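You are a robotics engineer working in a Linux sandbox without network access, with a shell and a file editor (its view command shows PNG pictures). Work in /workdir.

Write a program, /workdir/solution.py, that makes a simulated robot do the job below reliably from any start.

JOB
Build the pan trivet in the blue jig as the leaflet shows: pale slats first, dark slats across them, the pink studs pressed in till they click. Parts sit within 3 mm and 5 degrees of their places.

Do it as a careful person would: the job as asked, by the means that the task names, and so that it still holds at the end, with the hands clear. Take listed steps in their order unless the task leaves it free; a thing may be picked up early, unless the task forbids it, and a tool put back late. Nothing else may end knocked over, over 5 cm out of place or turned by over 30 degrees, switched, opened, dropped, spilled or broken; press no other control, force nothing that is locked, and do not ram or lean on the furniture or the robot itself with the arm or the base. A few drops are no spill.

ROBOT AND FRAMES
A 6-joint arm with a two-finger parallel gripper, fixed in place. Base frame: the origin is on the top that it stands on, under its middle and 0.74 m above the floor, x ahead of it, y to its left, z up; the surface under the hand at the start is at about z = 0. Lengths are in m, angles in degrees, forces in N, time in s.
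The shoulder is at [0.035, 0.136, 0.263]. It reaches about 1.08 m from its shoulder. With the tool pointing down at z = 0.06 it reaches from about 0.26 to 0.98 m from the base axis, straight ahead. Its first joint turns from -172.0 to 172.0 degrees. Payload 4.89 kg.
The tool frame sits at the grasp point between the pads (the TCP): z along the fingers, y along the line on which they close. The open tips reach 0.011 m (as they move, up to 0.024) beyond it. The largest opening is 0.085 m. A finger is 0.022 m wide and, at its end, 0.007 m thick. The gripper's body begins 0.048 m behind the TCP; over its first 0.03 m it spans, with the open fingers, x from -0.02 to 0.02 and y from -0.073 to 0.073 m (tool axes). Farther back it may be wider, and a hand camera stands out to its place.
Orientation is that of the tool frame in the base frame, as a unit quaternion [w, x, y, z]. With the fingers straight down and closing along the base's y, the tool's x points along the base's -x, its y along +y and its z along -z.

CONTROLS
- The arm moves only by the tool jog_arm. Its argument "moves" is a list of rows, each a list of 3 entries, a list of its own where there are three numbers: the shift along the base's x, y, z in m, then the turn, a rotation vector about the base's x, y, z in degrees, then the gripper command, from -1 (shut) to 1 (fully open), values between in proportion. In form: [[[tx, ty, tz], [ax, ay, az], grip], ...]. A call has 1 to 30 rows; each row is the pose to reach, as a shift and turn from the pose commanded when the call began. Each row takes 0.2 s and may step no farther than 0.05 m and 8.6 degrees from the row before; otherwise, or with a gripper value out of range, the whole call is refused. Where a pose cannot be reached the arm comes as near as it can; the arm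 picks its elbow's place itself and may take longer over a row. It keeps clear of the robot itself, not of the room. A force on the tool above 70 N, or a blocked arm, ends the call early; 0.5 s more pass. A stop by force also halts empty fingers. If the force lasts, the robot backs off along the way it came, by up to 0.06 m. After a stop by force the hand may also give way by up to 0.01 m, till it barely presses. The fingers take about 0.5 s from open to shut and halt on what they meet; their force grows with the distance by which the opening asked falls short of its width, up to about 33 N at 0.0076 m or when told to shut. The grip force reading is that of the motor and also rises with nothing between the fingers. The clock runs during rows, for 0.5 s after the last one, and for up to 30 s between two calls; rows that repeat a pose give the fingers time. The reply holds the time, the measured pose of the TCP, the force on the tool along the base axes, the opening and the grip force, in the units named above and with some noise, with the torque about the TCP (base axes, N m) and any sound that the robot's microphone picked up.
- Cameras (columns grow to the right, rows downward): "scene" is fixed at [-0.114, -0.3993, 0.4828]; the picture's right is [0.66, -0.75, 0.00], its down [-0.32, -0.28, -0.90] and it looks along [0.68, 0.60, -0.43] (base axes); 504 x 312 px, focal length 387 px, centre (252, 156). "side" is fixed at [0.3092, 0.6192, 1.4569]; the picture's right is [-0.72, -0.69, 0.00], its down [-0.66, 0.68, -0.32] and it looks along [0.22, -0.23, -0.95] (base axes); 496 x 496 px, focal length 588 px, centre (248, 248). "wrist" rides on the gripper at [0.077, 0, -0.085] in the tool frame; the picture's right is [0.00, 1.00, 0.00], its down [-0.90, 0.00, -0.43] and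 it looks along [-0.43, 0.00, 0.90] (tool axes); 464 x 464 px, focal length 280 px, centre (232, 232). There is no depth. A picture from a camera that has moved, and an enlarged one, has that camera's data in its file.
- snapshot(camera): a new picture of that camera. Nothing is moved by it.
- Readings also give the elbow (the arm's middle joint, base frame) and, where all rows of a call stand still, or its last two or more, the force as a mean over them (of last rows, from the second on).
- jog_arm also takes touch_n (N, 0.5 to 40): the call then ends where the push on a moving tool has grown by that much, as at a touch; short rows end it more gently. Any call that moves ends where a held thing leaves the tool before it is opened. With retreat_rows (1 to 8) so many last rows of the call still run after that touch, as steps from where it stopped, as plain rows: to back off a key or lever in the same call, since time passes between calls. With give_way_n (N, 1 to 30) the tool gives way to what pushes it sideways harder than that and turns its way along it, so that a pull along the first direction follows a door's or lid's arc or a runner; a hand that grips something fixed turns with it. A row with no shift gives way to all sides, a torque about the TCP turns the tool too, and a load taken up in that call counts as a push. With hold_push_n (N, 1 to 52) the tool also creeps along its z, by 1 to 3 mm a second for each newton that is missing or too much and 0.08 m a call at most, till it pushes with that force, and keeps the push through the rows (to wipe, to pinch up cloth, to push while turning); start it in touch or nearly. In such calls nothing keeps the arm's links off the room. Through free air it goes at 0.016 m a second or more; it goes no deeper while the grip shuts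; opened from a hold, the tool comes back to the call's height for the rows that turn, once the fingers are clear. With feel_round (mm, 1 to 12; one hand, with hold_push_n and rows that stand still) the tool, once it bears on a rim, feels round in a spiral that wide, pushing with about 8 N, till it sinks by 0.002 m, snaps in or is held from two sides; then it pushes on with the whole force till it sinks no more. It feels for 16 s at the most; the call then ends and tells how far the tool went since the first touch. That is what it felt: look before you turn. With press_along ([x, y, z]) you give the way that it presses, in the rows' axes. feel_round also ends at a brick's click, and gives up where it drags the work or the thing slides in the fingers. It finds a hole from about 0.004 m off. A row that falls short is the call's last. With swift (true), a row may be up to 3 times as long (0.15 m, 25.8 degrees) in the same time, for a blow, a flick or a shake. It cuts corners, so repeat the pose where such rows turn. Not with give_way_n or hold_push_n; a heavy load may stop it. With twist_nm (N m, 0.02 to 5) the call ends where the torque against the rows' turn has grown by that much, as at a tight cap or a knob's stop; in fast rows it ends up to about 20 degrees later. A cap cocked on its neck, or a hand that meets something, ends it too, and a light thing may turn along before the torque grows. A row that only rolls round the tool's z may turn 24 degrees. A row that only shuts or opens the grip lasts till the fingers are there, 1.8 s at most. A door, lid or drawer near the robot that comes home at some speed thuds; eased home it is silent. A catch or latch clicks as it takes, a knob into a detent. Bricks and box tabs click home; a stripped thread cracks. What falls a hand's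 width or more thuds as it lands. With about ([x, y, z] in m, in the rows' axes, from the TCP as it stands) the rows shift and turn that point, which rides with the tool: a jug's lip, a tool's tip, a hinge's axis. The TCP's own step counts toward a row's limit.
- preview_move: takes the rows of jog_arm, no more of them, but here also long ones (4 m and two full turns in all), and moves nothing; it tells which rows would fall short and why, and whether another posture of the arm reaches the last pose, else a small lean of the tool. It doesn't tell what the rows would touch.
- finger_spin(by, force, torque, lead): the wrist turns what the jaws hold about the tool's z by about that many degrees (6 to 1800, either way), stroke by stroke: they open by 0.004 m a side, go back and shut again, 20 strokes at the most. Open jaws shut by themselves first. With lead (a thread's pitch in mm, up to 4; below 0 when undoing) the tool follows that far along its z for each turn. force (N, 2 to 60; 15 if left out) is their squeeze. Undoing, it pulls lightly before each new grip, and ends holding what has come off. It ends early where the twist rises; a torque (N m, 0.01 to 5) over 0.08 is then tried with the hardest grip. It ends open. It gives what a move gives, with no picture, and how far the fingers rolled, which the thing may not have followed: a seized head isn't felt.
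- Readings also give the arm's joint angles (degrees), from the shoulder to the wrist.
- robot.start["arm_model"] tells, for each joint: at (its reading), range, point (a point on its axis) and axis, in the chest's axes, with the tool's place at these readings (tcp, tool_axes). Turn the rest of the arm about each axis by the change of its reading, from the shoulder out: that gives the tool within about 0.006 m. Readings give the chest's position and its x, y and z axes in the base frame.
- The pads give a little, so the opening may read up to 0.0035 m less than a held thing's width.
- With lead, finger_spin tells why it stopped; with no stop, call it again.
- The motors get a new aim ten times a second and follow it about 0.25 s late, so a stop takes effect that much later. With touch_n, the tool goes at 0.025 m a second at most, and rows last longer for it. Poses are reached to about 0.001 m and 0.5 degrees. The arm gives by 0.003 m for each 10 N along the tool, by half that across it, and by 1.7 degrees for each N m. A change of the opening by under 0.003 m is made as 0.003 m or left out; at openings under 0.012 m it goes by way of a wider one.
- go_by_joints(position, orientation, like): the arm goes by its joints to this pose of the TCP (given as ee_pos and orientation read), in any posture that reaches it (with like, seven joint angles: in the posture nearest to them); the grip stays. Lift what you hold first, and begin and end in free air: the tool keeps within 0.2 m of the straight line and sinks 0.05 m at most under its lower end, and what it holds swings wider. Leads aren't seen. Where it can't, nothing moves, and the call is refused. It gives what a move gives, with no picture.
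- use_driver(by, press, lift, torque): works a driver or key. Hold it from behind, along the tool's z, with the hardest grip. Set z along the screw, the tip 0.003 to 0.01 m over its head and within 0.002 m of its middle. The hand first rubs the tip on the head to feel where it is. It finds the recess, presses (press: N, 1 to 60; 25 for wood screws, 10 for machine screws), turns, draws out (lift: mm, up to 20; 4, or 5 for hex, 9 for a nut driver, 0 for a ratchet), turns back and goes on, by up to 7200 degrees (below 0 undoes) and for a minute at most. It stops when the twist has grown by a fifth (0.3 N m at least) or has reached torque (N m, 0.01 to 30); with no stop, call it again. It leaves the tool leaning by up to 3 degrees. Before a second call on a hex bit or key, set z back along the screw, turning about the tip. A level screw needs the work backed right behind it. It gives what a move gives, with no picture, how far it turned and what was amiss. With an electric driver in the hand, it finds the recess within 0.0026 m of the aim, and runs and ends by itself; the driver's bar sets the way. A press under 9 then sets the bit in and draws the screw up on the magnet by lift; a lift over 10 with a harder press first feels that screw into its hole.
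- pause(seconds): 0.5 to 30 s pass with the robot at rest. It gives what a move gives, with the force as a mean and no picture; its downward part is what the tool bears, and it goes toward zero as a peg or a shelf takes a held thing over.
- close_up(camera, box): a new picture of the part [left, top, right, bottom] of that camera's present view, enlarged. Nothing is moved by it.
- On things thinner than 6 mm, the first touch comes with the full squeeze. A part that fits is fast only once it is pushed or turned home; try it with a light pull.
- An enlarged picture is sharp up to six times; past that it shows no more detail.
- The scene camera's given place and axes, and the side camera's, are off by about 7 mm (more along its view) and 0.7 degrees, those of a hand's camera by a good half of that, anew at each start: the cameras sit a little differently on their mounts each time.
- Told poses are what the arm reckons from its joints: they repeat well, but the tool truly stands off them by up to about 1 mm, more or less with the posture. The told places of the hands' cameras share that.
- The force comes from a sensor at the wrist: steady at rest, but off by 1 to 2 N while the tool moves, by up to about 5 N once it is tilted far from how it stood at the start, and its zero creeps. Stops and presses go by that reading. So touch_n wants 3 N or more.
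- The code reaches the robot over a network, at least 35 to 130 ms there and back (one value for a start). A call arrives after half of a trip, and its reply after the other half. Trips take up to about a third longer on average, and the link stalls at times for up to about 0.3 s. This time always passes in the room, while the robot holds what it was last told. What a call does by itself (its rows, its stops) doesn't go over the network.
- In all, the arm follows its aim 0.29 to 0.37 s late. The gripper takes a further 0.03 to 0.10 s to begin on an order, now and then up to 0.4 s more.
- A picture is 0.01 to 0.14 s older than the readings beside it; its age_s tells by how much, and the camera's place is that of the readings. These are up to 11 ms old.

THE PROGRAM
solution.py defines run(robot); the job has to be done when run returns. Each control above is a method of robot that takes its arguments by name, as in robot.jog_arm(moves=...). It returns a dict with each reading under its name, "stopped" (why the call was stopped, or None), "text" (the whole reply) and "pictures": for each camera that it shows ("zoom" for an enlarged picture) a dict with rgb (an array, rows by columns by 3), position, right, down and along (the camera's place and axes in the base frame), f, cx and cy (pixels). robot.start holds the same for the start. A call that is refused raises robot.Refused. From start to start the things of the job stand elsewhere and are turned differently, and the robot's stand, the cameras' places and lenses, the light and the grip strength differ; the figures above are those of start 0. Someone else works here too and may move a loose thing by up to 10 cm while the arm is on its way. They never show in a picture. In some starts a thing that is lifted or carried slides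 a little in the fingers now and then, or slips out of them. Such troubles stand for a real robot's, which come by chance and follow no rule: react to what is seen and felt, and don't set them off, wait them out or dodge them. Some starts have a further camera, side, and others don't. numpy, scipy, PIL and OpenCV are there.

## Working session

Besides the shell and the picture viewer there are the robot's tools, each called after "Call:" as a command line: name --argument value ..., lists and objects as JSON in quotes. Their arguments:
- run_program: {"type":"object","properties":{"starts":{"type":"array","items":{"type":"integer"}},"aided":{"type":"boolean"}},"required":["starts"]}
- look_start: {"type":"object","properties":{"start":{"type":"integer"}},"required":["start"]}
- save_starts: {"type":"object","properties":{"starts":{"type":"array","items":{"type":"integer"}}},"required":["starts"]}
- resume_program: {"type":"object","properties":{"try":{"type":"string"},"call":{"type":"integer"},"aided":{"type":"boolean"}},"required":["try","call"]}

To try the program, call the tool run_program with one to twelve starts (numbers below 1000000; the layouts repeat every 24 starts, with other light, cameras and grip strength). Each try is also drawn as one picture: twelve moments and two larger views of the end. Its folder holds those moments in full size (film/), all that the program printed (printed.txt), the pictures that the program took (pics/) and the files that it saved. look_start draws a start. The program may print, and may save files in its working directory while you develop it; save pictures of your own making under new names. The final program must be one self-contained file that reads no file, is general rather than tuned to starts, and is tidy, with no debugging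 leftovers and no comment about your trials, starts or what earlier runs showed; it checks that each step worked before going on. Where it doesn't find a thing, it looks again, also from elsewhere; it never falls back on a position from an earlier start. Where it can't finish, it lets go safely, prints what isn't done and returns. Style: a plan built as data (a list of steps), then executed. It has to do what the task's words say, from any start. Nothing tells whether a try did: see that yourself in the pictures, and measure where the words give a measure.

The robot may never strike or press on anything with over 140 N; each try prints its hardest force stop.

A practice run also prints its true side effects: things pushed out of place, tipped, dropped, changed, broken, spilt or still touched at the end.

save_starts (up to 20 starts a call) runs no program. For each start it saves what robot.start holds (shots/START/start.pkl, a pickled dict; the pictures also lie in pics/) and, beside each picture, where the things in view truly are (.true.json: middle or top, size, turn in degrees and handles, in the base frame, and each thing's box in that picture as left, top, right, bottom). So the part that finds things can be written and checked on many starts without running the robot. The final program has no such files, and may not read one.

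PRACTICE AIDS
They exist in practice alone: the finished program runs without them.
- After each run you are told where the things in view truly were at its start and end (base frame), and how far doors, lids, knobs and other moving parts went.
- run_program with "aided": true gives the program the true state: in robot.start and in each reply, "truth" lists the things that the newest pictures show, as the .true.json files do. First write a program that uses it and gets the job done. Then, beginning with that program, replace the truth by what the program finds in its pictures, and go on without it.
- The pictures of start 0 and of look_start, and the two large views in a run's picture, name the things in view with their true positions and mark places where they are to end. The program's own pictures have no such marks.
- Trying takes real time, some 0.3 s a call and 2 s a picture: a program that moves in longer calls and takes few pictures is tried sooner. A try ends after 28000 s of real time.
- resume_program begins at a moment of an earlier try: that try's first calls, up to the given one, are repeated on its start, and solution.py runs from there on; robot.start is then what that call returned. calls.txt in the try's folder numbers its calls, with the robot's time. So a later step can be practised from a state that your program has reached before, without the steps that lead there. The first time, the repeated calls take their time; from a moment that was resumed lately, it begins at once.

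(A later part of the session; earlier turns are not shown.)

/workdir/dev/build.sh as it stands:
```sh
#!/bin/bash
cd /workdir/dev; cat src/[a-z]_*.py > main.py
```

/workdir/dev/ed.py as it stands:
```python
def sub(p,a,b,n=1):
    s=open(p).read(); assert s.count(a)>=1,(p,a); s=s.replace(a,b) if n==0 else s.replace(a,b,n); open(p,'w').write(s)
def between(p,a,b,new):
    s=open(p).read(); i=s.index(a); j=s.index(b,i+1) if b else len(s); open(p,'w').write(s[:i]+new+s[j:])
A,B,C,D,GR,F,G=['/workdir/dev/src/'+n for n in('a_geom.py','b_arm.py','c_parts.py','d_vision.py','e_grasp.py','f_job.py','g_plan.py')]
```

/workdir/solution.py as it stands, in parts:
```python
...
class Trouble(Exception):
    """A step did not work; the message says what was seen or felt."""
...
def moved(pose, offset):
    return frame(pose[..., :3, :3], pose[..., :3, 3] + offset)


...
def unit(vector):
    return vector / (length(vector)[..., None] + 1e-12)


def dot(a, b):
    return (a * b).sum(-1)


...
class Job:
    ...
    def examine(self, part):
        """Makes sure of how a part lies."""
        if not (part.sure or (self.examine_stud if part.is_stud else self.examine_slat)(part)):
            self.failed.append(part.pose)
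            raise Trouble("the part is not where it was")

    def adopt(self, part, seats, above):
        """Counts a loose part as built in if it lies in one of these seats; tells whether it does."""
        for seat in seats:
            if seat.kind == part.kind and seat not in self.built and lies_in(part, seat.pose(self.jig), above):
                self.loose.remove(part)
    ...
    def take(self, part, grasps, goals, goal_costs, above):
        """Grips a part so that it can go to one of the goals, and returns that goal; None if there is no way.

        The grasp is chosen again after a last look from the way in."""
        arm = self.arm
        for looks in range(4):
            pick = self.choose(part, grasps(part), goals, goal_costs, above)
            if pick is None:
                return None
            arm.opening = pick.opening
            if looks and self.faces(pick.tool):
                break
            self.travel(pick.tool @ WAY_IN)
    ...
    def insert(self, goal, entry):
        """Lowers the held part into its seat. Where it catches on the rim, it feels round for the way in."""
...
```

```bash
cd /workdir; sed -n 572,585p runs/047_start2021/calls.txt; printf "def run(robot):\n    print(robot.start['text'][:700])\n" > solution.py
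```

```text
572 1138.0 s jog_arm
573 1138.1 s close_up
574 1139.2 s jog_arm
575 1142.7 s jog_arm
576 1144.2 s jog_arm
577 1145.6 s jog_arm
578 1147.1 s jog_arm
579 1148.6 s jog_arm
580 1150.1 s jog_arm
581 1151.6 s jog_arm
582 1153.1 s jog_arm
583 1154.8 s jog_arm
584 1157.8 s jog_arm
585 1157.9 s close_up
```

Call:
resume_program --try "047_start2021" --call 583

```text
start 2021: the program ran to its end; ended at 1155 s after 0 calls; force stops 1, the hardest at 70 N; side effects: none; picture: runs/049_start2021/film.png
truly, at the start (base frame, m): long pale slat middle [0.304, -0.327, 0.011], turned 9.0 degrees; short pale slat middle [0.31, -0.267, 0.011], turned 12.0 degrees; long pale slat middle [0.391, -0.214, 0.011], turned 2.0 degrees; long pale slat middle [0.335, -0.175, 0.011], turned 0.0 degrees; short pale slat middle [0.37, -0.107, 0.011], turned -36.0 degrees; short dark slat middle [0.247, -0.664, 0.011], turned -9.0 degrees; long dark slat middle [0.343, -0.72, 0.011], turned -7.0 degrees; long dark slat middle [0.341, -0.776, 0.011], turned 6.0 degrees; short dark slat middle [0.185, -0.86, 0.011], turned 30.0 degrees; long dark slat middle [0.399, -0.889, 0.011], turned 12.0 degrees; silicone stud middle [0.223, -0.106, 0.008], turned 175.0 degrees; silicone stud middle [0.185, -0.24, 0.013], turned -90.0 degrees; silicone stud middle [0.164, -0.558, 0.008], turned 123.0 degrees; silicone stud middle [0.087, -0.566, 0.008], turned 155.0 degrees; silicone stud middle [0.185, -0.76, 0.013], turned -90.0 degrees; silicone stud middle [0.214, -0.803, 0.008], turned -60.0 degrees
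truly, at the end (base frame, m): long pale slat middle [0.285, -0.5, 0.023], turned -90.0 degrees; short pale slat middle [0.365, -0.5, 0.023], turned 90.0 degrees; long pale slat middle [0.325, -0.5, 0.023], turned -90.0 degrees; long pale slat middle [0.245, -0.5, 0.023], turned -90.0 degrees; short pale slat middle [0.205, -0.5, 0.023], turned -90.0 degrees; short dark slat middle [0.284, -0.42, 0.023], turned -180.0 degrees; long dark slat middle [0.285, -0.46, 0.023], turned 0.0 degrees; long dark slat middle [0.285, -0.5, 0.023], turned 0.0 degrees; short dark slat middle [0.285, -0.58, 0.023], turned 0.0 degrees; long dark slat middle [0.285, -0.54, 0.023], turned 180.0 degrees; silicone stud middle [0.225, -0.5, 0.035], turned 67.0 degrees; silicone stud middle [0.345, -0.5, 0.035], turned -37.0 degrees; silicone stud middle [0.225, -0.54, 0.035], turned 103.0 degrees; silicone stud middle [0.345, -0.461, 0.035], turned 177.0 degrees; silicone stud middle [0.345, -0.54, 0.035], turned -59.0 degrees; silicone stud middle [0.307, -0.7, 0.007], turned 90.0 degrees
time_s: 1154.8
ee_pos: [0.3435, -0.4595, 0.112]
orientation: [0.001, 0.705, 0.709, 0.0]
force: [0.6, -0.6, -0.2]
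ft_torque: [0.08, 0.09, 0.02]
gripper_width: 0.0
grip_force: 32.2
joint angles: [-72.7, 23.5, 0.0, 116.3, 139.8, 89.9, 16.9]
elbow: [0.117, -0.159, 0.6528]
joints allow a turn about the tool's z of: [150.0, -190.0]
chest position: [0.0001, -0.0, 0.2629]
chest axes: [[1.0, 0.0, 0.0], [0.0, 1.0, 0.0], [0.0, 0.0, 1.0]]
stops so far: 1, the hardest at 70 N
```

Call:
resume_program --try "047_start2021" --call 582

```text
start 2021: the program ran to its end; ended at 1153 s after 0 calls; force stops 1, the hardest at 70 N; side effects: tv stud3 is still touched; picture: runs/050_start2021/film.png
truly, at the start (base frame, m): long pale slat middle [0.304, -0.327, 0.011], turned 9.0 degrees; short pale slat middle [0.31, -0.267, 0.011], turned 12.0 degrees; long pale slat middle [0.391, -0.214, 0.011], turned 2.0 degrees; long pale slat middle [0.335, -0.175, 0.011], turned 0.0 degrees; short pale slat middle [0.37, -0.107, 0.011], turned -36.0 degrees; short dark slat middle [0.247, -0.664, 0.011], turned -9.0 degrees; long dark slat middle [0.343, -0.72, 0.011], turned -7.0 degrees; long dark slat middle [0.341, -0.776, 0.011], turned 6.0 degrees; short dark slat middle [0.185, -0.86, 0.011], turned 30.0 degrees; long dark slat middle [0.399, -0.889, 0.011], turned 12.0 degrees; silicone stud middle [0.223, -0.106, 0.008], turned 175.0 degrees; silicone stud middle [0.185, -0.24, 0.013], turned -90.0 degrees; silicone stud middle [0.164, -0.558, 0.008], turned 123.0 degrees; silicone stud middle [0.087, -0.566, 0.008], turned 155.0 degrees; silicone stud middle [0.185, -0.76, 0.013], turned -90.0 degrees; silicone stud middle [0.214, -0.803, 0.008], turned -60.0 degrees
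truly, at the end (base frame, m): long pale slat middle [0.285, -0.5, 0.023], turned -90.0 degrees; short pale slat middle [0.365, -0.501, 0.023], turned 90.0 degrees; long pale slat middle [0.325, -0.5, 0.023], turned -90.0 degrees; long pale slat middle [0.245, -0.5, 0.023], turned -90.0 degrees; short pale slat middle [0.205, -0.5, 0.023], turned -90.0 degrees; short dark slat middle [0.284, -0.42, 0.023], turned -180.0 degrees; long dark slat middle [0.285, -0.461, 0.023], turned 0.0 degrees; long dark slat middle [0.285, -0.5, 0.023], turned 0.0 degrees; short dark slat middle [0.285, -0.58, 0.023], turned 0.0 degrees; long dark slat middle [0.285, -0.54, 0.023], turned 180.0 degrees; silicone stud middle [0.225, -0.5, 0.035], turned 67.0 degrees; silicone stud middle [0.345, -0.5, 0.035], turned -37.0 degrees; silicone stud middle [0.225, -0.54, 0.035], turned 103.0 degrees; silicone stud middle [0.345, -0.461, 0.035], turned 177.0 degrees; silicone stud middle [0.345, -0.54, 0.035], turned -59.0 degrees; silicone stud middle [0.307, -0.7, 0.007], turned 90.0 degrees
time_s: 1153.1
ee_pos: [0.3442, -0.4604, 0.0669]
orientation: [0.002, 0.705, 0.71, 0.0]
force: [-3.2, 12.9, 53.6]
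ft_torque: [0.31, 0.08, 0.04]
gripper_width: 0.0
grip_force: 29.9
joint angles: [-72.7, 29.1, 0.0, 117.3, 146.6, 89.8, 16.9]
elbow: [0.128, -0.195, 0.6348]
joints allow a turn about the tool's z of: [150.0, -190.0]
chest position: [0.0, 0.0002, 0.2629]
chest axes: [[1.0, 0.0, 0.0006], [0.0, 1.0, -0.0008], [-0.0006, 0.0008, 1.0]]
stops so far: 1, the hardest at 70 N
```

Call:
resume_program --try "047_start2021" --call 581

```text
start 2021: the program ran to its end; ended at 1152 s after 0 calls; force stops 1, the hardest at 70 N; side effects: tv stud3 is still touched; picture: runs/051_start2021/film.png
truly, at the start (base frame, m): long pale slat middle [0.304, -0.327, 0.011], turned 9.0 degrees; short pale slat middle [0.31, -0.267, 0.011], turned 12.0 degrees; long pale slat middle [0.391, -0.214, 0.011], turned 2.0 degrees; long pale slat middle [0.335, -0.175, 0.011], turned 0.0 degrees; short pale slat middle [0.37, -0.107, 0.011], turned -36.0 degrees; short dark slat middle [0.247, -0.664, 0.011], turned -9.0 degrees; long dark slat middle [0.343, -0.72, 0.011], turned -7.0 degrees; long dark slat middle [0.341, -0.776, 0.011], turned 6.0 degrees; short dark slat middle [0.185, -0.86, 0.011], turned 30.0 degrees; long dark slat middle [0.399, -0.889, 0.011], turned 12.0 degrees; silicone stud middle [0.223, -0.106, 0.008], turned 175.0 degrees; silicone stud middle [0.185, -0.24, 0.013], turned -90.0 degrees; silicone stud middle [0.164, -0.558, 0.008], turned 123.0 degrees; silicone stud middle [0.087, -0.566, 0.008], turned 155.0 degrees; silicone stud middle [0.185, -0.76, 0.013], turned -90.0 degrees; silicone stud middle [0.214, -0.803, 0.008], turned -60.0 degrees
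truly, at the end (base frame, m): long pale slat middle [0.285, -0.5, 0.023], turned -90.0 degrees; short pale slat middle [0.365, -0.501, 0.023], turned 90.0 degrees; long pale slat middle [0.325, -0.5, 0.023], turned -90.0 degrees; long pale slat middle [0.245, -0.5, 0.023], turned -90.0 degrees; short pale slat middle [0.205, -0.5, 0.023], turned -90.0 degrees; short dark slat middle [0.284, -0.42, 0.023], turned -180.0 degrees; long dark slat middle [0.285, -0.46, 0.023], turned 0.0 degrees; long dark slat middle [0.285, -0.5, 0.023], turned 0.0 degrees; short dark slat middle [0.285, -0.58, 0.023], turned 0.0 degrees; long dark slat middle [0.285, -0.54, 0.023], turned 180.0 degrees; silicone stud middle [0.225, -0.5, 0.035], turned 67.0 degrees; silicone stud middle [0.345, -0.5, 0.035], turned -37.0 degrees; silicone stud middle [0.225, -0.54, 0.035], turned 103.0 degrees; silicone stud middle [0.345, -0.461, 0.035], turned 177.0 degrees; silicone stud middle [0.345, -0.54, 0.035], turned -59.0 degrees; silicone stud middle [0.307, -0.7, 0.007], turned 90.0 degrees
time_s: 1151.6
ee_pos: [0.3441, -0.4602, 0.0669]
orientation: [0.002, 0.705, 0.709, 0.0]
force: [-2.4, 10.4, 45.8]
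ft_torque: [0.26, 0.07, 0.04]
gripper_width: 0.0
grip_force: 29.9
joint angles: [-72.7, 29.0, 0.0, 117.4, 146.6, 89.8, 16.9]
elbow: [0.128, -0.195, 0.6348]
joints allow a turn about the tool's z of: [150.0, -190.0]
chest position: [0.0, 0.0001, 0.2629]
chest axes: [[1.0, 0.0, 0.0005], [0.0, 1.0, -0.0007], [-0.0005, 0.0007, 1.0]]
stops so far: 1, the hardest at 70 N
```

Call:
resume_program --try "047_start2021" --call 410

```text
start 2021: the program ran to its end; ended at 821 s after 0 calls; force stops 1, the hardest at 70 N; side effects: none; picture: runs/052_start2021/film.png
truly, at the start (base frame, m): long pale slat middle [0.304, -0.327, 0.011], turned 9.0 degrees; short pale slat middle [0.31, -0.267, 0.011], turned 12.0 degrees; long pale slat middle [0.391, -0.214, 0.011], turned 2.0 degrees; long pale slat middle [0.335, -0.175, 0.011], turned 0.0 degrees; short pale slat middle [0.37, -0.107, 0.011], turned -36.0 degrees; short dark slat middle [0.247, -0.664, 0.011], turned -9.0 degrees; long dark slat middle [0.343, -0.72, 0.011], turned -7.0 degrees; long dark slat middle [0.341, -0.776, 0.011], turned 6.0 degrees; short dark slat middle [0.185, -0.86, 0.011], turned 30.0 degrees; long dark slat middle [0.399, -0.889, 0.011], turned 12.0 degrees; silicone stud middle [0.223, -0.106, 0.008], turned 175.0 degrees; silicone stud middle [0.185, -0.24, 0.013], turned -90.0 degrees; silicone stud middle [0.164, -0.558, 0.008], turned 123.0 degrees; silicone stud middle [0.087, -0.566, 0.008], turned 155.0 degrees; silicone stud middle [0.185, -0.76, 0.013], turned -90.0 degrees; silicone stud middle [0.214, -0.803, 0.008], turned -60.0 degrees
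truly, at the end (base frame, m): long pale slat middle [0.285, -0.5, 0.023], turned -90.0 degrees; short pale slat middle [0.365, -0.5, 0.023], turned 90.0 degrees; long pale slat middle [0.325, -0.5, 0.023], turned -90.0 degrees; long pale slat middle [0.245, -0.5, 0.023], turned -90.0 degrees; short pale slat middle [0.205, -0.5, 0.023], turned -90.0 degrees; short dark slat middle [0.285, -0.42, 0.023], turned 0.0 degrees; long dark slat middle [0.285, -0.46, 0.023], turned 0.0 degrees; long dark slat middle [0.285, -0.5, 0.023], turned 0.0 degrees; short dark slat middle [0.285, -0.58, 0.023], turned 0.0 degrees; long dark slat middle [0.285, -0.539, 0.023], turned 180.0 degrees; silicone stud middle [0.225, -0.5, 0.035], turned 67.0 degrees; silicone stud middle [0.345, -0.5, 0.035], turned -37.0 degrees; silicone stud middle [0.225, -0.539, 0.035], turned 103.0 degrees; silicone stud middle [0.345, -0.46, 0.035], turned 177.0 degrees; silicone stud middle [0.345, -0.539, 0.035], turned -59.0 degrees; silicone stud middle [0.328, -0.932, 0.008], turned -81.0 degrees
4.00 times; it has an f, cx and cy of its own
```

```bash
cd /workdir; python3 - <<'E'
R=[l.split() for l in open('runs/047_start2021/calls.txt')]
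t=[float(r[1]) for r in R]; d=[0]+[b-a for a,b in zip(t,t[1:])]
o=''
for r,x in zip(R[215:575],d[215:575]):
    o+= ('\n%s %s: '%(r[0],r[3][0]) if r[3]!='jog_arm' else '%.1f '%x)
print(o.replace('\n',' | '))
E
```

```text
1.1 1.1 4.3 1.5 3.8  | 221 s: 3.8  | 223 s: 2.9  | 225 c: 5.2  | 227 c: 3.8 2.7 1.3 1.6 2.4 1.3 3.4 1.3 1.5 1.6  | 238 c: 3.2  | 240 c: 1.1 2.7 1.3 1.3 1.5 1.3 2.9  | 248 s: 2.1  | 250 s: 2.2  | 252 s: 2.0  | 254 s: 6.1 1.3  | 257 s: 2.4  | 259 c: 4.4  | 261 c: 5.0  | 263 c: 1.2 2.7 1.3 1.7 3.5  | 269 c: 1.3 2.9 1.3 1.5 1.9  | 275 c: 1.1 3.4 1.5 1.5 1.5 1.5 2.4  | 283 c: 2.8  | 285 c: 7.8 2.6  | 288 c: 1.2 2.7 1.3 1.7 2.9  | 294 c: 1.3 2.6 17.6 2.2 1.5 1.7  | 301 c: 1.2 3.3 1.5 1.5 1.5 1.5 5.0  | 309 c: 3.0  | 311 c: 1.2 2.7 1.3 1.7 4.3  | 317 c: 1.4 2.9 1.3 1.5 2.3  | 323 c: 1.2 3.1 1.5 1.5 1.5 1.4 2.9  | 331 c: 4.7  | 333 c: 3.0 2.7 1.3 1.6 1.8 1.2 3.5 1.3 1.5 1.8  | 344 c: 5.2  | 346 c: 1.2 2.7 1.0 1.3 1.5 1.3 5.5  | 354 s: 2.0  | 356 s: 2.2  | 358 s: 1.9  | 360 s: 5.9 1.3  | 363 s: 2.4  | 365 c: 4.0  | 367 c: 1.2 2.7 1.3 1.7 5.7  | 373 c: 1.1 2.9 1.3 1.5 3.1  | 379 c: 1.1 3.1 1.5 1.5 1.5 1.5 2.6  | 387 c: 3.0  | 389 c: 1.1 2.7 1.3 1.7 6.1  | 395 c: 1.1 2.4 17.3 1.7 1.5 3.7  | 402 c: 1.2 3.1 1.4 1.5 1.5 1.5 3.0  | 410 c: 8.1  | 412 c: 3.0 2.7 1.3 1.6 1.4 1.3 3.3 1.3 1.5 4.4  | 423 c: 2.8  | 425 c: 1.1 2.7 1.3 1.7 4.6 1.3 4.3  | 433 s: 1.7  | 435 s: 2.4  | 437 s: 2.0  | 439 s: 1.7  | 441 s: 3.3  | 443 c: 4.3  | 445 c: 5.0  | 447 s: 1.2 2.9 1.3 1.7 3.7 1.3 2.9 1.3 1.5 2.2  | 458 c: 3.8  | 460 c: 5.1  | 462 s: 1.2 2.7 1.3 1.7 3.5 1.3 3.0 1.3 1.5 2.6  | 473 c: 5.2  | 475 c: 4.6  | 477 c: 2.3 2.9 1.3 1.7 3.1 1.3 3.3 1.3 1.5 2.8  | 488 s: 2.9  | 490 s: 7.3  | 492 s: 1.2 2.7 1.3 1.7 3.9  | 498 s: 1.4 3.9 1.7 1.5 1.1 1.1 4.0 1.5 4.1  | 508 s: 1.9  | 510 s: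 2.0  | 512 s: 2.2  | 514 s: 5.9  | 516 s: 3.5  | 518 c: 3.0  | 520 c: 6.4  | 522 s: 4.3  | 524 s: 7.7  | 526 s: 1.1 2.7 1.3 1.5 1.3 2.1  | 533 s: 2.4  | 535 s: 2.2  | 537 s: 1.9  | 539 s: 5.7  | 541 s: 10.1  | 543 s: 5.0  | 545 s: 6.4  | 547 s: 1.2 2.6 1.3 1.7 3.3  | 553 s: 1.4 3.9 1.7 1.5 1.1 1.1 4.0 1.5 4.0  | 563 s: 1.8  | 565 s: 2.1  | 567 s: 2.0  | 569 s: 1.7  | 571 s: 3.4  | 573 c: 1.1 3.5 
```

```bash
cd /workdir; sed -n 344,353p runs/047_start2021/calls.txt; ls runs/047_start2021/pics | grep png | tr '\n' ' ' | cut -c700-1700; printf "def run(robot):\n    print(robot.start['text'][:900].replace(chr(10),' | '))\n" > solution.py
```

```text
344 688.8 s close_up
345 694.0 s jog_arm
346 694.0 s close_up
347 695.2 s jog_arm
348 697.9 s jog_arm
349 698.9 s jog_arm
350 700.2 s jog_arm
351 701.7 s jog_arm
352 703.0 s jog_arm
353 708.5 s jog_arm
_zoom.png 288_wrist.png 290_wrist.png 292_wrist.png 294_wrist.png 297_wrist.png 299_zoom.png 301_zoom.png 304_zoom.png 310_zoom.png 316_zoom.png 325_zoom.png 327_zoom.png 330_zoom.png 336_zoom.png 344_zoom.png 353_zoom.png 355_zoom.png 361_zoom.png 367_zoom.png 376_zoom.png 378_zoom.png 389_zoom.png 392_zoom.png 400_wrist.png 402_wrist.png 404_wrist.png 406_wrist.png 409_wrist.png 411_zoom.png 413_zoom.png 420_zoom.png 426_zoom.png 434_zoom.png 436_zoom.png 443_zoom.png 450_zoom.png 459_zoom.png 461_zoom.png 472_zoom.png 474_zoom.png 483_wrist.png 485_wrist.png 487_wrist.png 489_wrist.png 491_wrist.png 493_zoom.png 495_zoom.png 497_wrist.png 509_zoom.png 511_zoom.png 513_wrist.png 524_zoom.png 526_zoom.png 529_zoom.png 540_wrist.png 542_wrist.png 544_wrist.png 550_wrist.png 561_wrist.png 563_wrist.png 565_wrist.png 567_wrist.png 569_wrist.png 571_zoom.png 573_zoom.png 575_wrist.png 577_wrist.png 579_wrist.png 587_wrist.png 589_wrist.png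 591_wrist.png 593_wrist.png 595_wrist.png 597_wris
```

Call:
resume_program --try "047_start2021" --call 349

```text
start 2021: the program ran to its end; ended at 699 s after 0 calls; force stops 1, the hardest at 70 N; side effects: none; picture: runs/053_start2021/film.png
truly, at the start (base frame, m): long pale slat middle [0.304, -0.327, 0.011], turned 9.0 degrees; short pale slat middle [0.31, -0.267, 0.011], turned 12.0 degrees; long pale slat middle [0.391, -0.214, 0.011], turned 2.0 degrees; long pale slat middle [0.335, -0.175, 0.011], turned 0.0 degrees; short pale slat middle [0.37, -0.107, 0.011], turned -36.0 degrees; short dark slat middle [0.247, -0.664, 0.011], turned -9.0 degrees; long dark slat middle [0.343, -0.72, 0.011], turned -7.0 degrees; long dark slat middle [0.341, -0.776, 0.011], turned 6.0 degrees; short dark slat middle [0.185, -0.86, 0.011], turned 30.0 degrees; long dark slat middle [0.399, -0.889, 0.011], turned 12.0 degrees; silicone stud middle [0.223, -0.106, 0.008], turned 175.0 degrees; silicone stud middle [0.185, -0.24, 0.013], turned -90.0 degrees; silicone stud middle [0.164, -0.558, 0.008], turned 123.0 degrees; silicone stud middle [0.087, -0.566, 0.008], turned 155.0 degrees; silicone stud middle [0.185, -0.76, 0.013], turned -90.0 degrees; silicone stud middle [0.214, -0.803, 0.008], turned -60.0 degrees
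truly, at the end (base frame, m): long pale slat middle [0.285, -0.5, 0.023], turned -90.0 degrees; short pale slat middle [0.365, -0.5, 0.023], turned 90.0 degrees; long pale slat middle [0.325, -0.5, 0.023], turned -89.0 degrees; long pale slat middle [0.245, -0.5, 0.023], turned -90.0 degrees; short pale slat middle [0.205, -0.5, 0.023], turned -90.0 degrees; short dark slat middle [0.284, -0.42, 0.023], turned 1.0 degrees; long dark slat middle [0.285, -0.46, 0.023], turned 0.0 degrees; long dark slat middle [0.285, -0.5, 0.023], turned 0.0 degrees; short dark slat middle [0.286, -0.58, 0.023], turned 0.0 degrees; long dark slat middle [0.286, -0.541, 0.023], turned 180.0 degrees; silicone stud middle [0.223, -0.106, 0.008], turned 175.0 degrees; silicone stud middle [0.297, -0.692, 0.007], turned 170.0 degrees; silicone stud middle [0.346, -0.541, 0.035], turned -59.0 degrees; silicone stud middle [0.324, -0.912, 0.007], turned 99.0 degrees; leaflet middle [0.573, -0.562, 0.133], turned -93.0 degrees
time_s: 698.9 | ee_pos: [0.2935, -0.8013, 0.0263] | orientation: [0.331, 0.463, 0.799, -0.194] | force: [-3.4, -0.4, -1.6] | mean force: [-3.83, 0.87, 0.18] | ft_torque: [-0.11, -0.44, 0.29] | gripper_width: 0.0 | grip_force: 30.9 | joint angles: [-88.7, 61.7, 0.0, 86.5, 189.8, 70.5, -21.0] | elbow: [0.0762, -0.3741, 0.4642] | joints allow a turn about the tool's z of: [190.0, -150.0] | chest position: [0.0001, -0.0, 0.2629] | chest axes: [[1.0, 0.0, 0.0], [0.0, 1.0, 0.0], [0.0, 0.0, 1.0]] | stops so far: 1, the hardest at 70 N | stopped in row 2: the force on the tool passed its limit at 70 N (the readings are from after the stop); the commanded pose is now the measured one
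```

Call:
resume_program --try "047_start2021" --call 348

```text
start 2021: the program ran to its end; ended at 698 s after 0 calls; force stops 0; side effects: none; picture: runs/054_start2021/film.png
truly, at the start (base frame, m): long pale slat middle [0.304, -0.327, 0.011], turned 9.0 degrees; short pale slat middle [0.31, -0.267, 0.011], turned 12.0 degrees; long pale slat middle [0.391, -0.214, 0.011], turned 2.0 degrees; long pale slat middle [0.335, -0.175, 0.011], turned 0.0 degrees; short pale slat middle [0.37, -0.107, 0.011], turned -36.0 degrees; short dark slat middle [0.247, -0.664, 0.011], turned -9.0 degrees; long dark slat middle [0.343, -0.72, 0.011], turned -7.0 degrees; long dark slat middle [0.341, -0.776, 0.011], turned 6.0 degrees; short dark slat middle [0.185, -0.86, 0.011], turned 30.0 degrees; long dark slat middle [0.399, -0.889, 0.011], turned 12.0 degrees; silicone stud middle [0.223, -0.106, 0.008], turned 175.0 degrees; silicone stud middle [0.185, -0.24, 0.013], turned -90.0 degrees; silicone stud middle [0.164, -0.558, 0.008], turned 123.0 degrees; silicone stud middle [0.087, -0.566, 0.008], turned 155.0 degrees; silicone stud middle [0.185, -0.76, 0.013], turned -90.0 degrees; silicone stud middle [0.214, -0.803, 0.008], turned -60.0 degrees
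truly, at the end (base frame, m): long pale slat middle [0.285, -0.5, 0.023], turned -90.0 degrees; short pale slat middle [0.365, -0.5, 0.023], turned 90.0 degrees; long pale slat middle [0.325, -0.5, 0.023], turned -89.0 degrees; long pale slat middle [0.245, -0.5, 0.023], turned -90.0 degrees; short pale slat middle [0.205, -0.5, 0.023], turned -90.0 degrees; short dark slat middle [0.284, -0.42, 0.023], turned 1.0 degrees; long dark slat middle [0.285, -0.46, 0.023], turned 0.0 degrees; long dark slat middle [0.285, -0.5, 0.023], turned 0.0 degrees; short dark slat middle [0.286, -0.58, 0.023], turned 0.0 degrees; long dark slat middle [0.286, -0.541, 0.023], turned 180.0 degrees; silicone stud middle [0.223, -0.106, 0.008], turned 175.0 degrees; silicone stud middle [0.297, -0.692, 0.007], turned 170.0 degrees; silicone stud middle [0.346, -0.541, 0.035], turned -59.0 degrees; silicone stud middle [0.304, -0.821, 0.007], turned -150.0 degrees; leaflet middle [0.573, -0.562, 0.133], turned -93.0 degrees
time_s: 697.9 | ee_pos: [0.2937, -0.801, 0.0256] | orientation: [0.329, 0.462, 0.799, -0.198] | force: [-3.4, -0.3, -1.3] | ft_torque: [-0.07, -0.42, 0.32] | gripper_width: 0.0312 | grip_force: 0.0 | joint angles: [-88.5, 61.8, 0.0, 86.6, 190.2, 70.9, -21.2] | elbow: [0.077, -0.374, 0.4638] | joints allow a turn about the tool's z of: [190.0, -150.0] | chest position: [0.0001, -0.0, 0.2629] | chest axes: [[1.0, 0.0, 0.0], [0.0, 1.0, 0.0], [0.0, 0.0, 1.0]]
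```

```bash
cd /workdir; grep -n -B22 -A3 "did not close" runs/048_start2015/trace.txt | cut -c1-200; python3 - <<'E'
import cv2,numpy as np
ims=[cv2.resize(cv2.imread(f'runs/047_start2021/pics/{n}_zoom.png'),(400,400)) for n in (376,378,389,392)]
ims2=[]
import glob
names=sorted(glob.glob('runs/047_start2021/pics/2[5-8]*_zoom.png')); print(names)
ims2=[cv2.resize(cv2.imread(n),(400,400)) for n in names[-4:]]
cv2.imwrite('dev/a.png',np.vstack([np.hstack(ims),np.hstack(ims2)]))
E
```

```text
114-    track 44 look_in_hand<insert<fill dark 130 d [ 0.5 -0.4  0.   0.1  0.1 -0.3] q0.93 at [79.6 -0.2 60.3]
115-    t426 insert<fill<lay_slat err [ 0.5 -0.4  2.7] F [-0.2  0.2  3.8] w16.0  
116-    t428 grip<let_go<fill err [ 0.1 -0.1  0. ] F [ 0.5 -0.4 -0.1] w24.8  
117-    t436 touch_top<lay_slat<carry_out err [ 0.2 -0.6  6.9] F [0.3 0.  1. ] w0.0 stopped in row 19: the force on the tool changed by as much as was ask 
118-STEP check the dark slats t438 real261 call 221
119-STEP press in the stud at (0, 60) t446 real265 call 225
120-    examined 47 ('pink', 0) [-104.3  163.2    7.5  -50.5  -79.1  -50.7] z [ 1. -0.  0.] True True
121-    choose None pink [-104.3  163.2    7.5]
122-    choose pink open 30 lean 8/7 camup 0.1 tip [-2.   0.   3.3] t5.3
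123-    track 48 take<restage<fetch pink 0 d [-0.2 -0.  -0.4 -0.   0.   0. ] q1.00 at [-104.2  162.8    7.3]
124-    choose pink open 30 lean 7/7 camup 0.1 tip [-2.   0.   3.3] t5.1
125-    t465 take<restage<fetch err [-0.2  1.  -0.2] F [-0.1 -0.1 -0.1] w30.0  
126-    t467 grip<take<restage err [0.  0.  0.1] F [-0.2 -0.4  0.3] w14.4  
127-    t475 put_down<restage<fetch err [-0.4 -0.3  3.2] F [ 0.4 -0.5  0.4] w14.4 stopped in row 12: the force on the tool changed by as much as was ask 
128-    t476 grip<let_go<put_down err [0. 0. 0.] F [ 0.3 -0.6 -0.1] w22.8  
129-    examined 49 ('pink', 0) [-198.5   62.9    7.5  -24.2  -87.7  -24.1] z [ 1. -0. -0.] True True
130-    choose pink open 30 lean 45/45 camup -0.7 tip [1.5 0.  4.3] t0.0
131-    track 50 take<fetch<fill pink 0 d [-0.  -0.3  1.2 -0.1  0.1 -0. ] q1.00 at [-199.6   63.2    7.4]
132-    choose pink open 30 lean 45/45 camup -0.7 tip [1.5 0.  4.3] t0.0
133-    t487 take<fetch<fill err [-0.2  0.4  0.3] F [ 0.4  0.6 -0.2] w30.0  
134-    t488 grip<take<fetch err [-0.1  0.   0. ] F [ 0.9  0.1 -0.1] w0.0  
135-    t490 grip<take<fetch err [ 0.   0.1 -0.1] F [0.7 0.  0.1] w30.0  
136:TROUBLE the fingers did not close on the part call 247
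137-STEP find the loose parts t491 real297 call 247
138-    parts [51, 52, 53, 54, 55] pi0(367,-12,7)0 pi0(-154,39,7)0 pi0(260,-100,17)0 pi0(71,-246,7)0 pi0(-392,150,17)0 pi0(-260,-101,17)0
139-STEP clear the jig of stray studs t508 real305 call 258
['runs/047_start2021/pics/263_zoom.png', 'runs/047_start2021/pics/265_zoom.png', 'runs/047_start2021/pics/277_zoom.png', 'runs/047_start2021/pics/279_zoom.png']
```

View /workdir/dev/a.png

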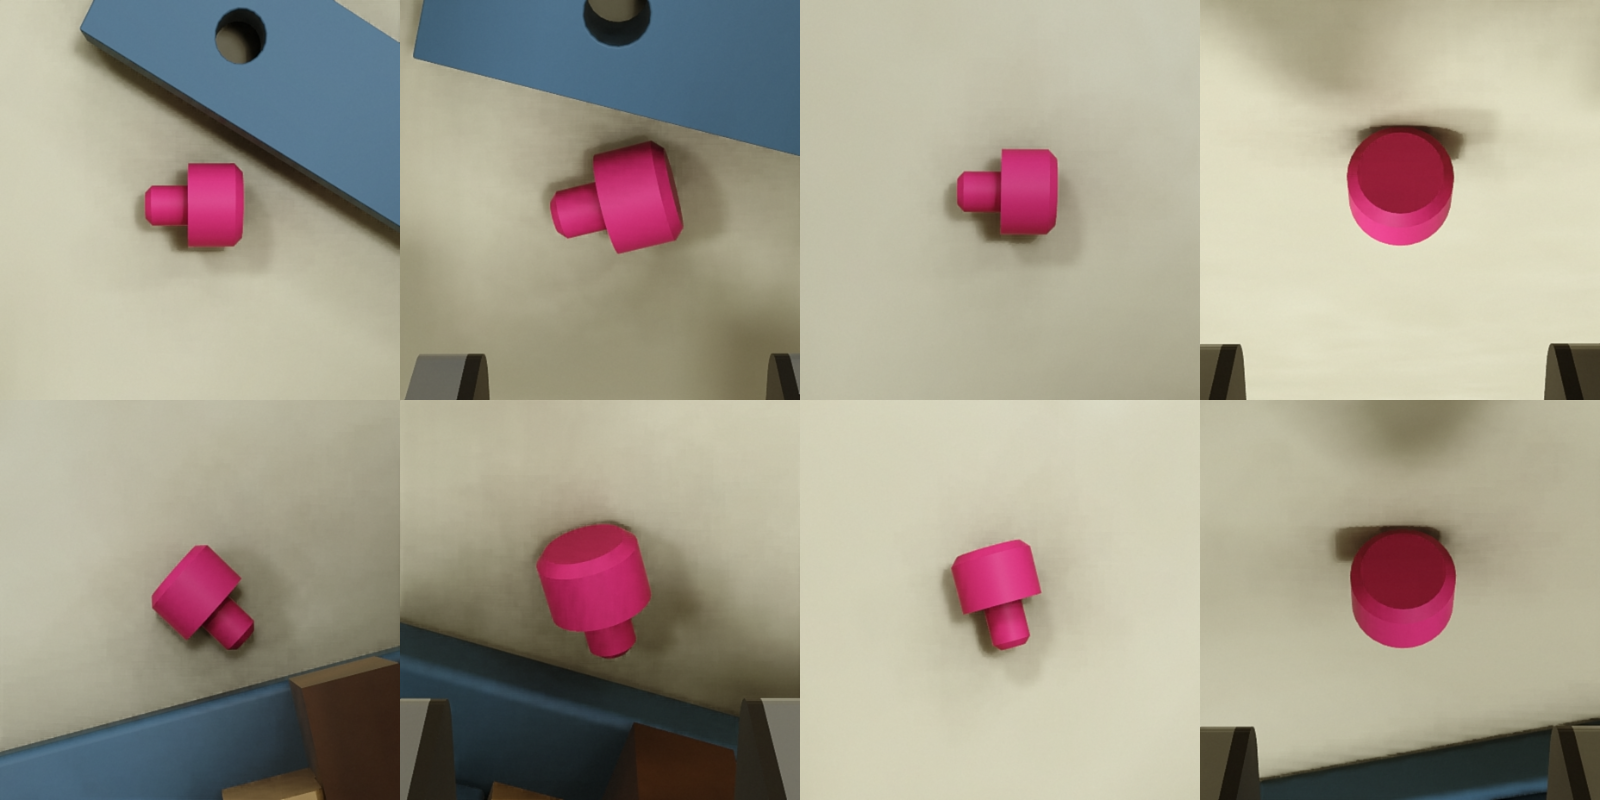

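```bash
cd /workdir; cp dev/main.py solution.py; python3 - <<'E'
import re,glob,numpy as np,collections
rows=[]
for f in sorted(glob.glob('runs/0[3-4]*/trace.txt')):
    L=open(f,errors='ignore').read().split('\n')
    for i,l in enumerate(L):
        m=re.search(r'track \d+ take<fetch<fill pink 0 d \[(.*?)\] q([\d.]+)',l)
        if not m: continue
        c=re.search(r'choose pink open \d+ lean (\d+)/(\d+) camup (\S+) tip \[(.*?)\]',L[i+1])
        g=next((x for x in L[i+2:i+5] if 'grip<take' in x),None)
        if not c or not g or 'track' in L[i+2]: continue
        d=[float(x) for x in m.group(1).split()]; w=float(re.search(r' w(-?[\d.]+)',g).group(1))
        h=next((re.search(r'd \[(.*?)\]',x).group(1) for x in L[i+3:i+8] if 'look_in_hand' in x),None)
        rows.append((f.split('/')[1],int(c.group(1)),int(c.group(2)),float(c.group(3)),d,w,h))
def cls(r): return 'upright' if abs(r[1]-r[2])<6 and r[1]<32 else ('flip' if r[3]<0 else 'steep')
for k in ('upright','steep','flip'):
    R=[r for r in rows if cls(r)==k]; dz=np.array([r[4][2] for r in R])
    print(k,len(R),'misses',sum(r[5]<6 for r in R),'dz mean %.2f sd %.2f min %.1f max %.1f'%(dz.mean(),dz.std(),dz.min(),dz.max()))
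    for r in R:
        if r[5]<13.5: print('    ',r)
    if k!='upright':
        H=np.array([[r[4][2]]+[float(x) for x in r[6].split()][:3] for r in R if r[6]]); print('   in hand',H.mean(0).round(2),H.std(0).round(2),'corr',np.corrcoef(H.T)[0].round(2))
        print('   leans',collections.Counter(r[1] for r in R))
E
```

```text
upright 53 misses 0 dz mean 0.00 sd 0.01 min 0.0 max 0.1
steep 139 misses 0 dz mean 0.03 sd 0.32 min -0.8 max 1.0
   in hand [ 0.02  0.   -0.01 -0.09] [0.3  0.07 0.49 0.29] corr [ 1.    0.18  0.07 -0.13]
   leans Counter({45: 110, 38: 18, 30: 7, 53: 2, 15: 1, 16: 1})
flip 102 misses 1 dz mean -0.66 sd 0.84 min -3.3 max 1.6
     ('048_start2015', 45, 45, -0.7, [-0.0, -0.3, 1.2, -0.1, 0.1, -0.0], 0.0, None)
   in hand [-0.66  0.15 -0.   -0.04] [0.85 0.27 0.43 0.11] corr [ 1.   -0.06  0.11 -0.06]
   leans Counter({45: 60, 38: 26, 30: 13, 15: 2, 46: 1})
```

```bash
cd /workdir/dev; cat > /tmp/e.py <<'E'
import sys; sys.path.insert(0,'/workdir/dev')
from ed import *
sub(F,'''        The grasp is chosen again after a last look from the way in."""
''','''        The grasp is chosen again after a last look from the way in, which cannot tell how far off a stud is."""
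''')
sub(F,'''                raise Trouble("the part is not where it was")
            part.pose = pose
''','''                raise Trouble("the part is not where it was")
            if part.is_stud and part.sure:
                sight = unit((pose - view.camera)[:3, 3])
                pose = moved(pose, -sight * [1, 1, 0] * dot(sight, (pose - part.pose)[:3, 3]))
            part.pose = pose
''')
E
python3 /tmp/e.py; ./build.sh; python3 lint.py; printf "import sys; sys.path.insert(0,'/workdir/dev')\nfrom hooks import run\n" > ../solution.py
```

```text
1780 lines; longest 120
['            print(f"{step.name}: {trouble}")', '    print("not done: " + "; ".join(left) if left else "the trivet is built")']
```

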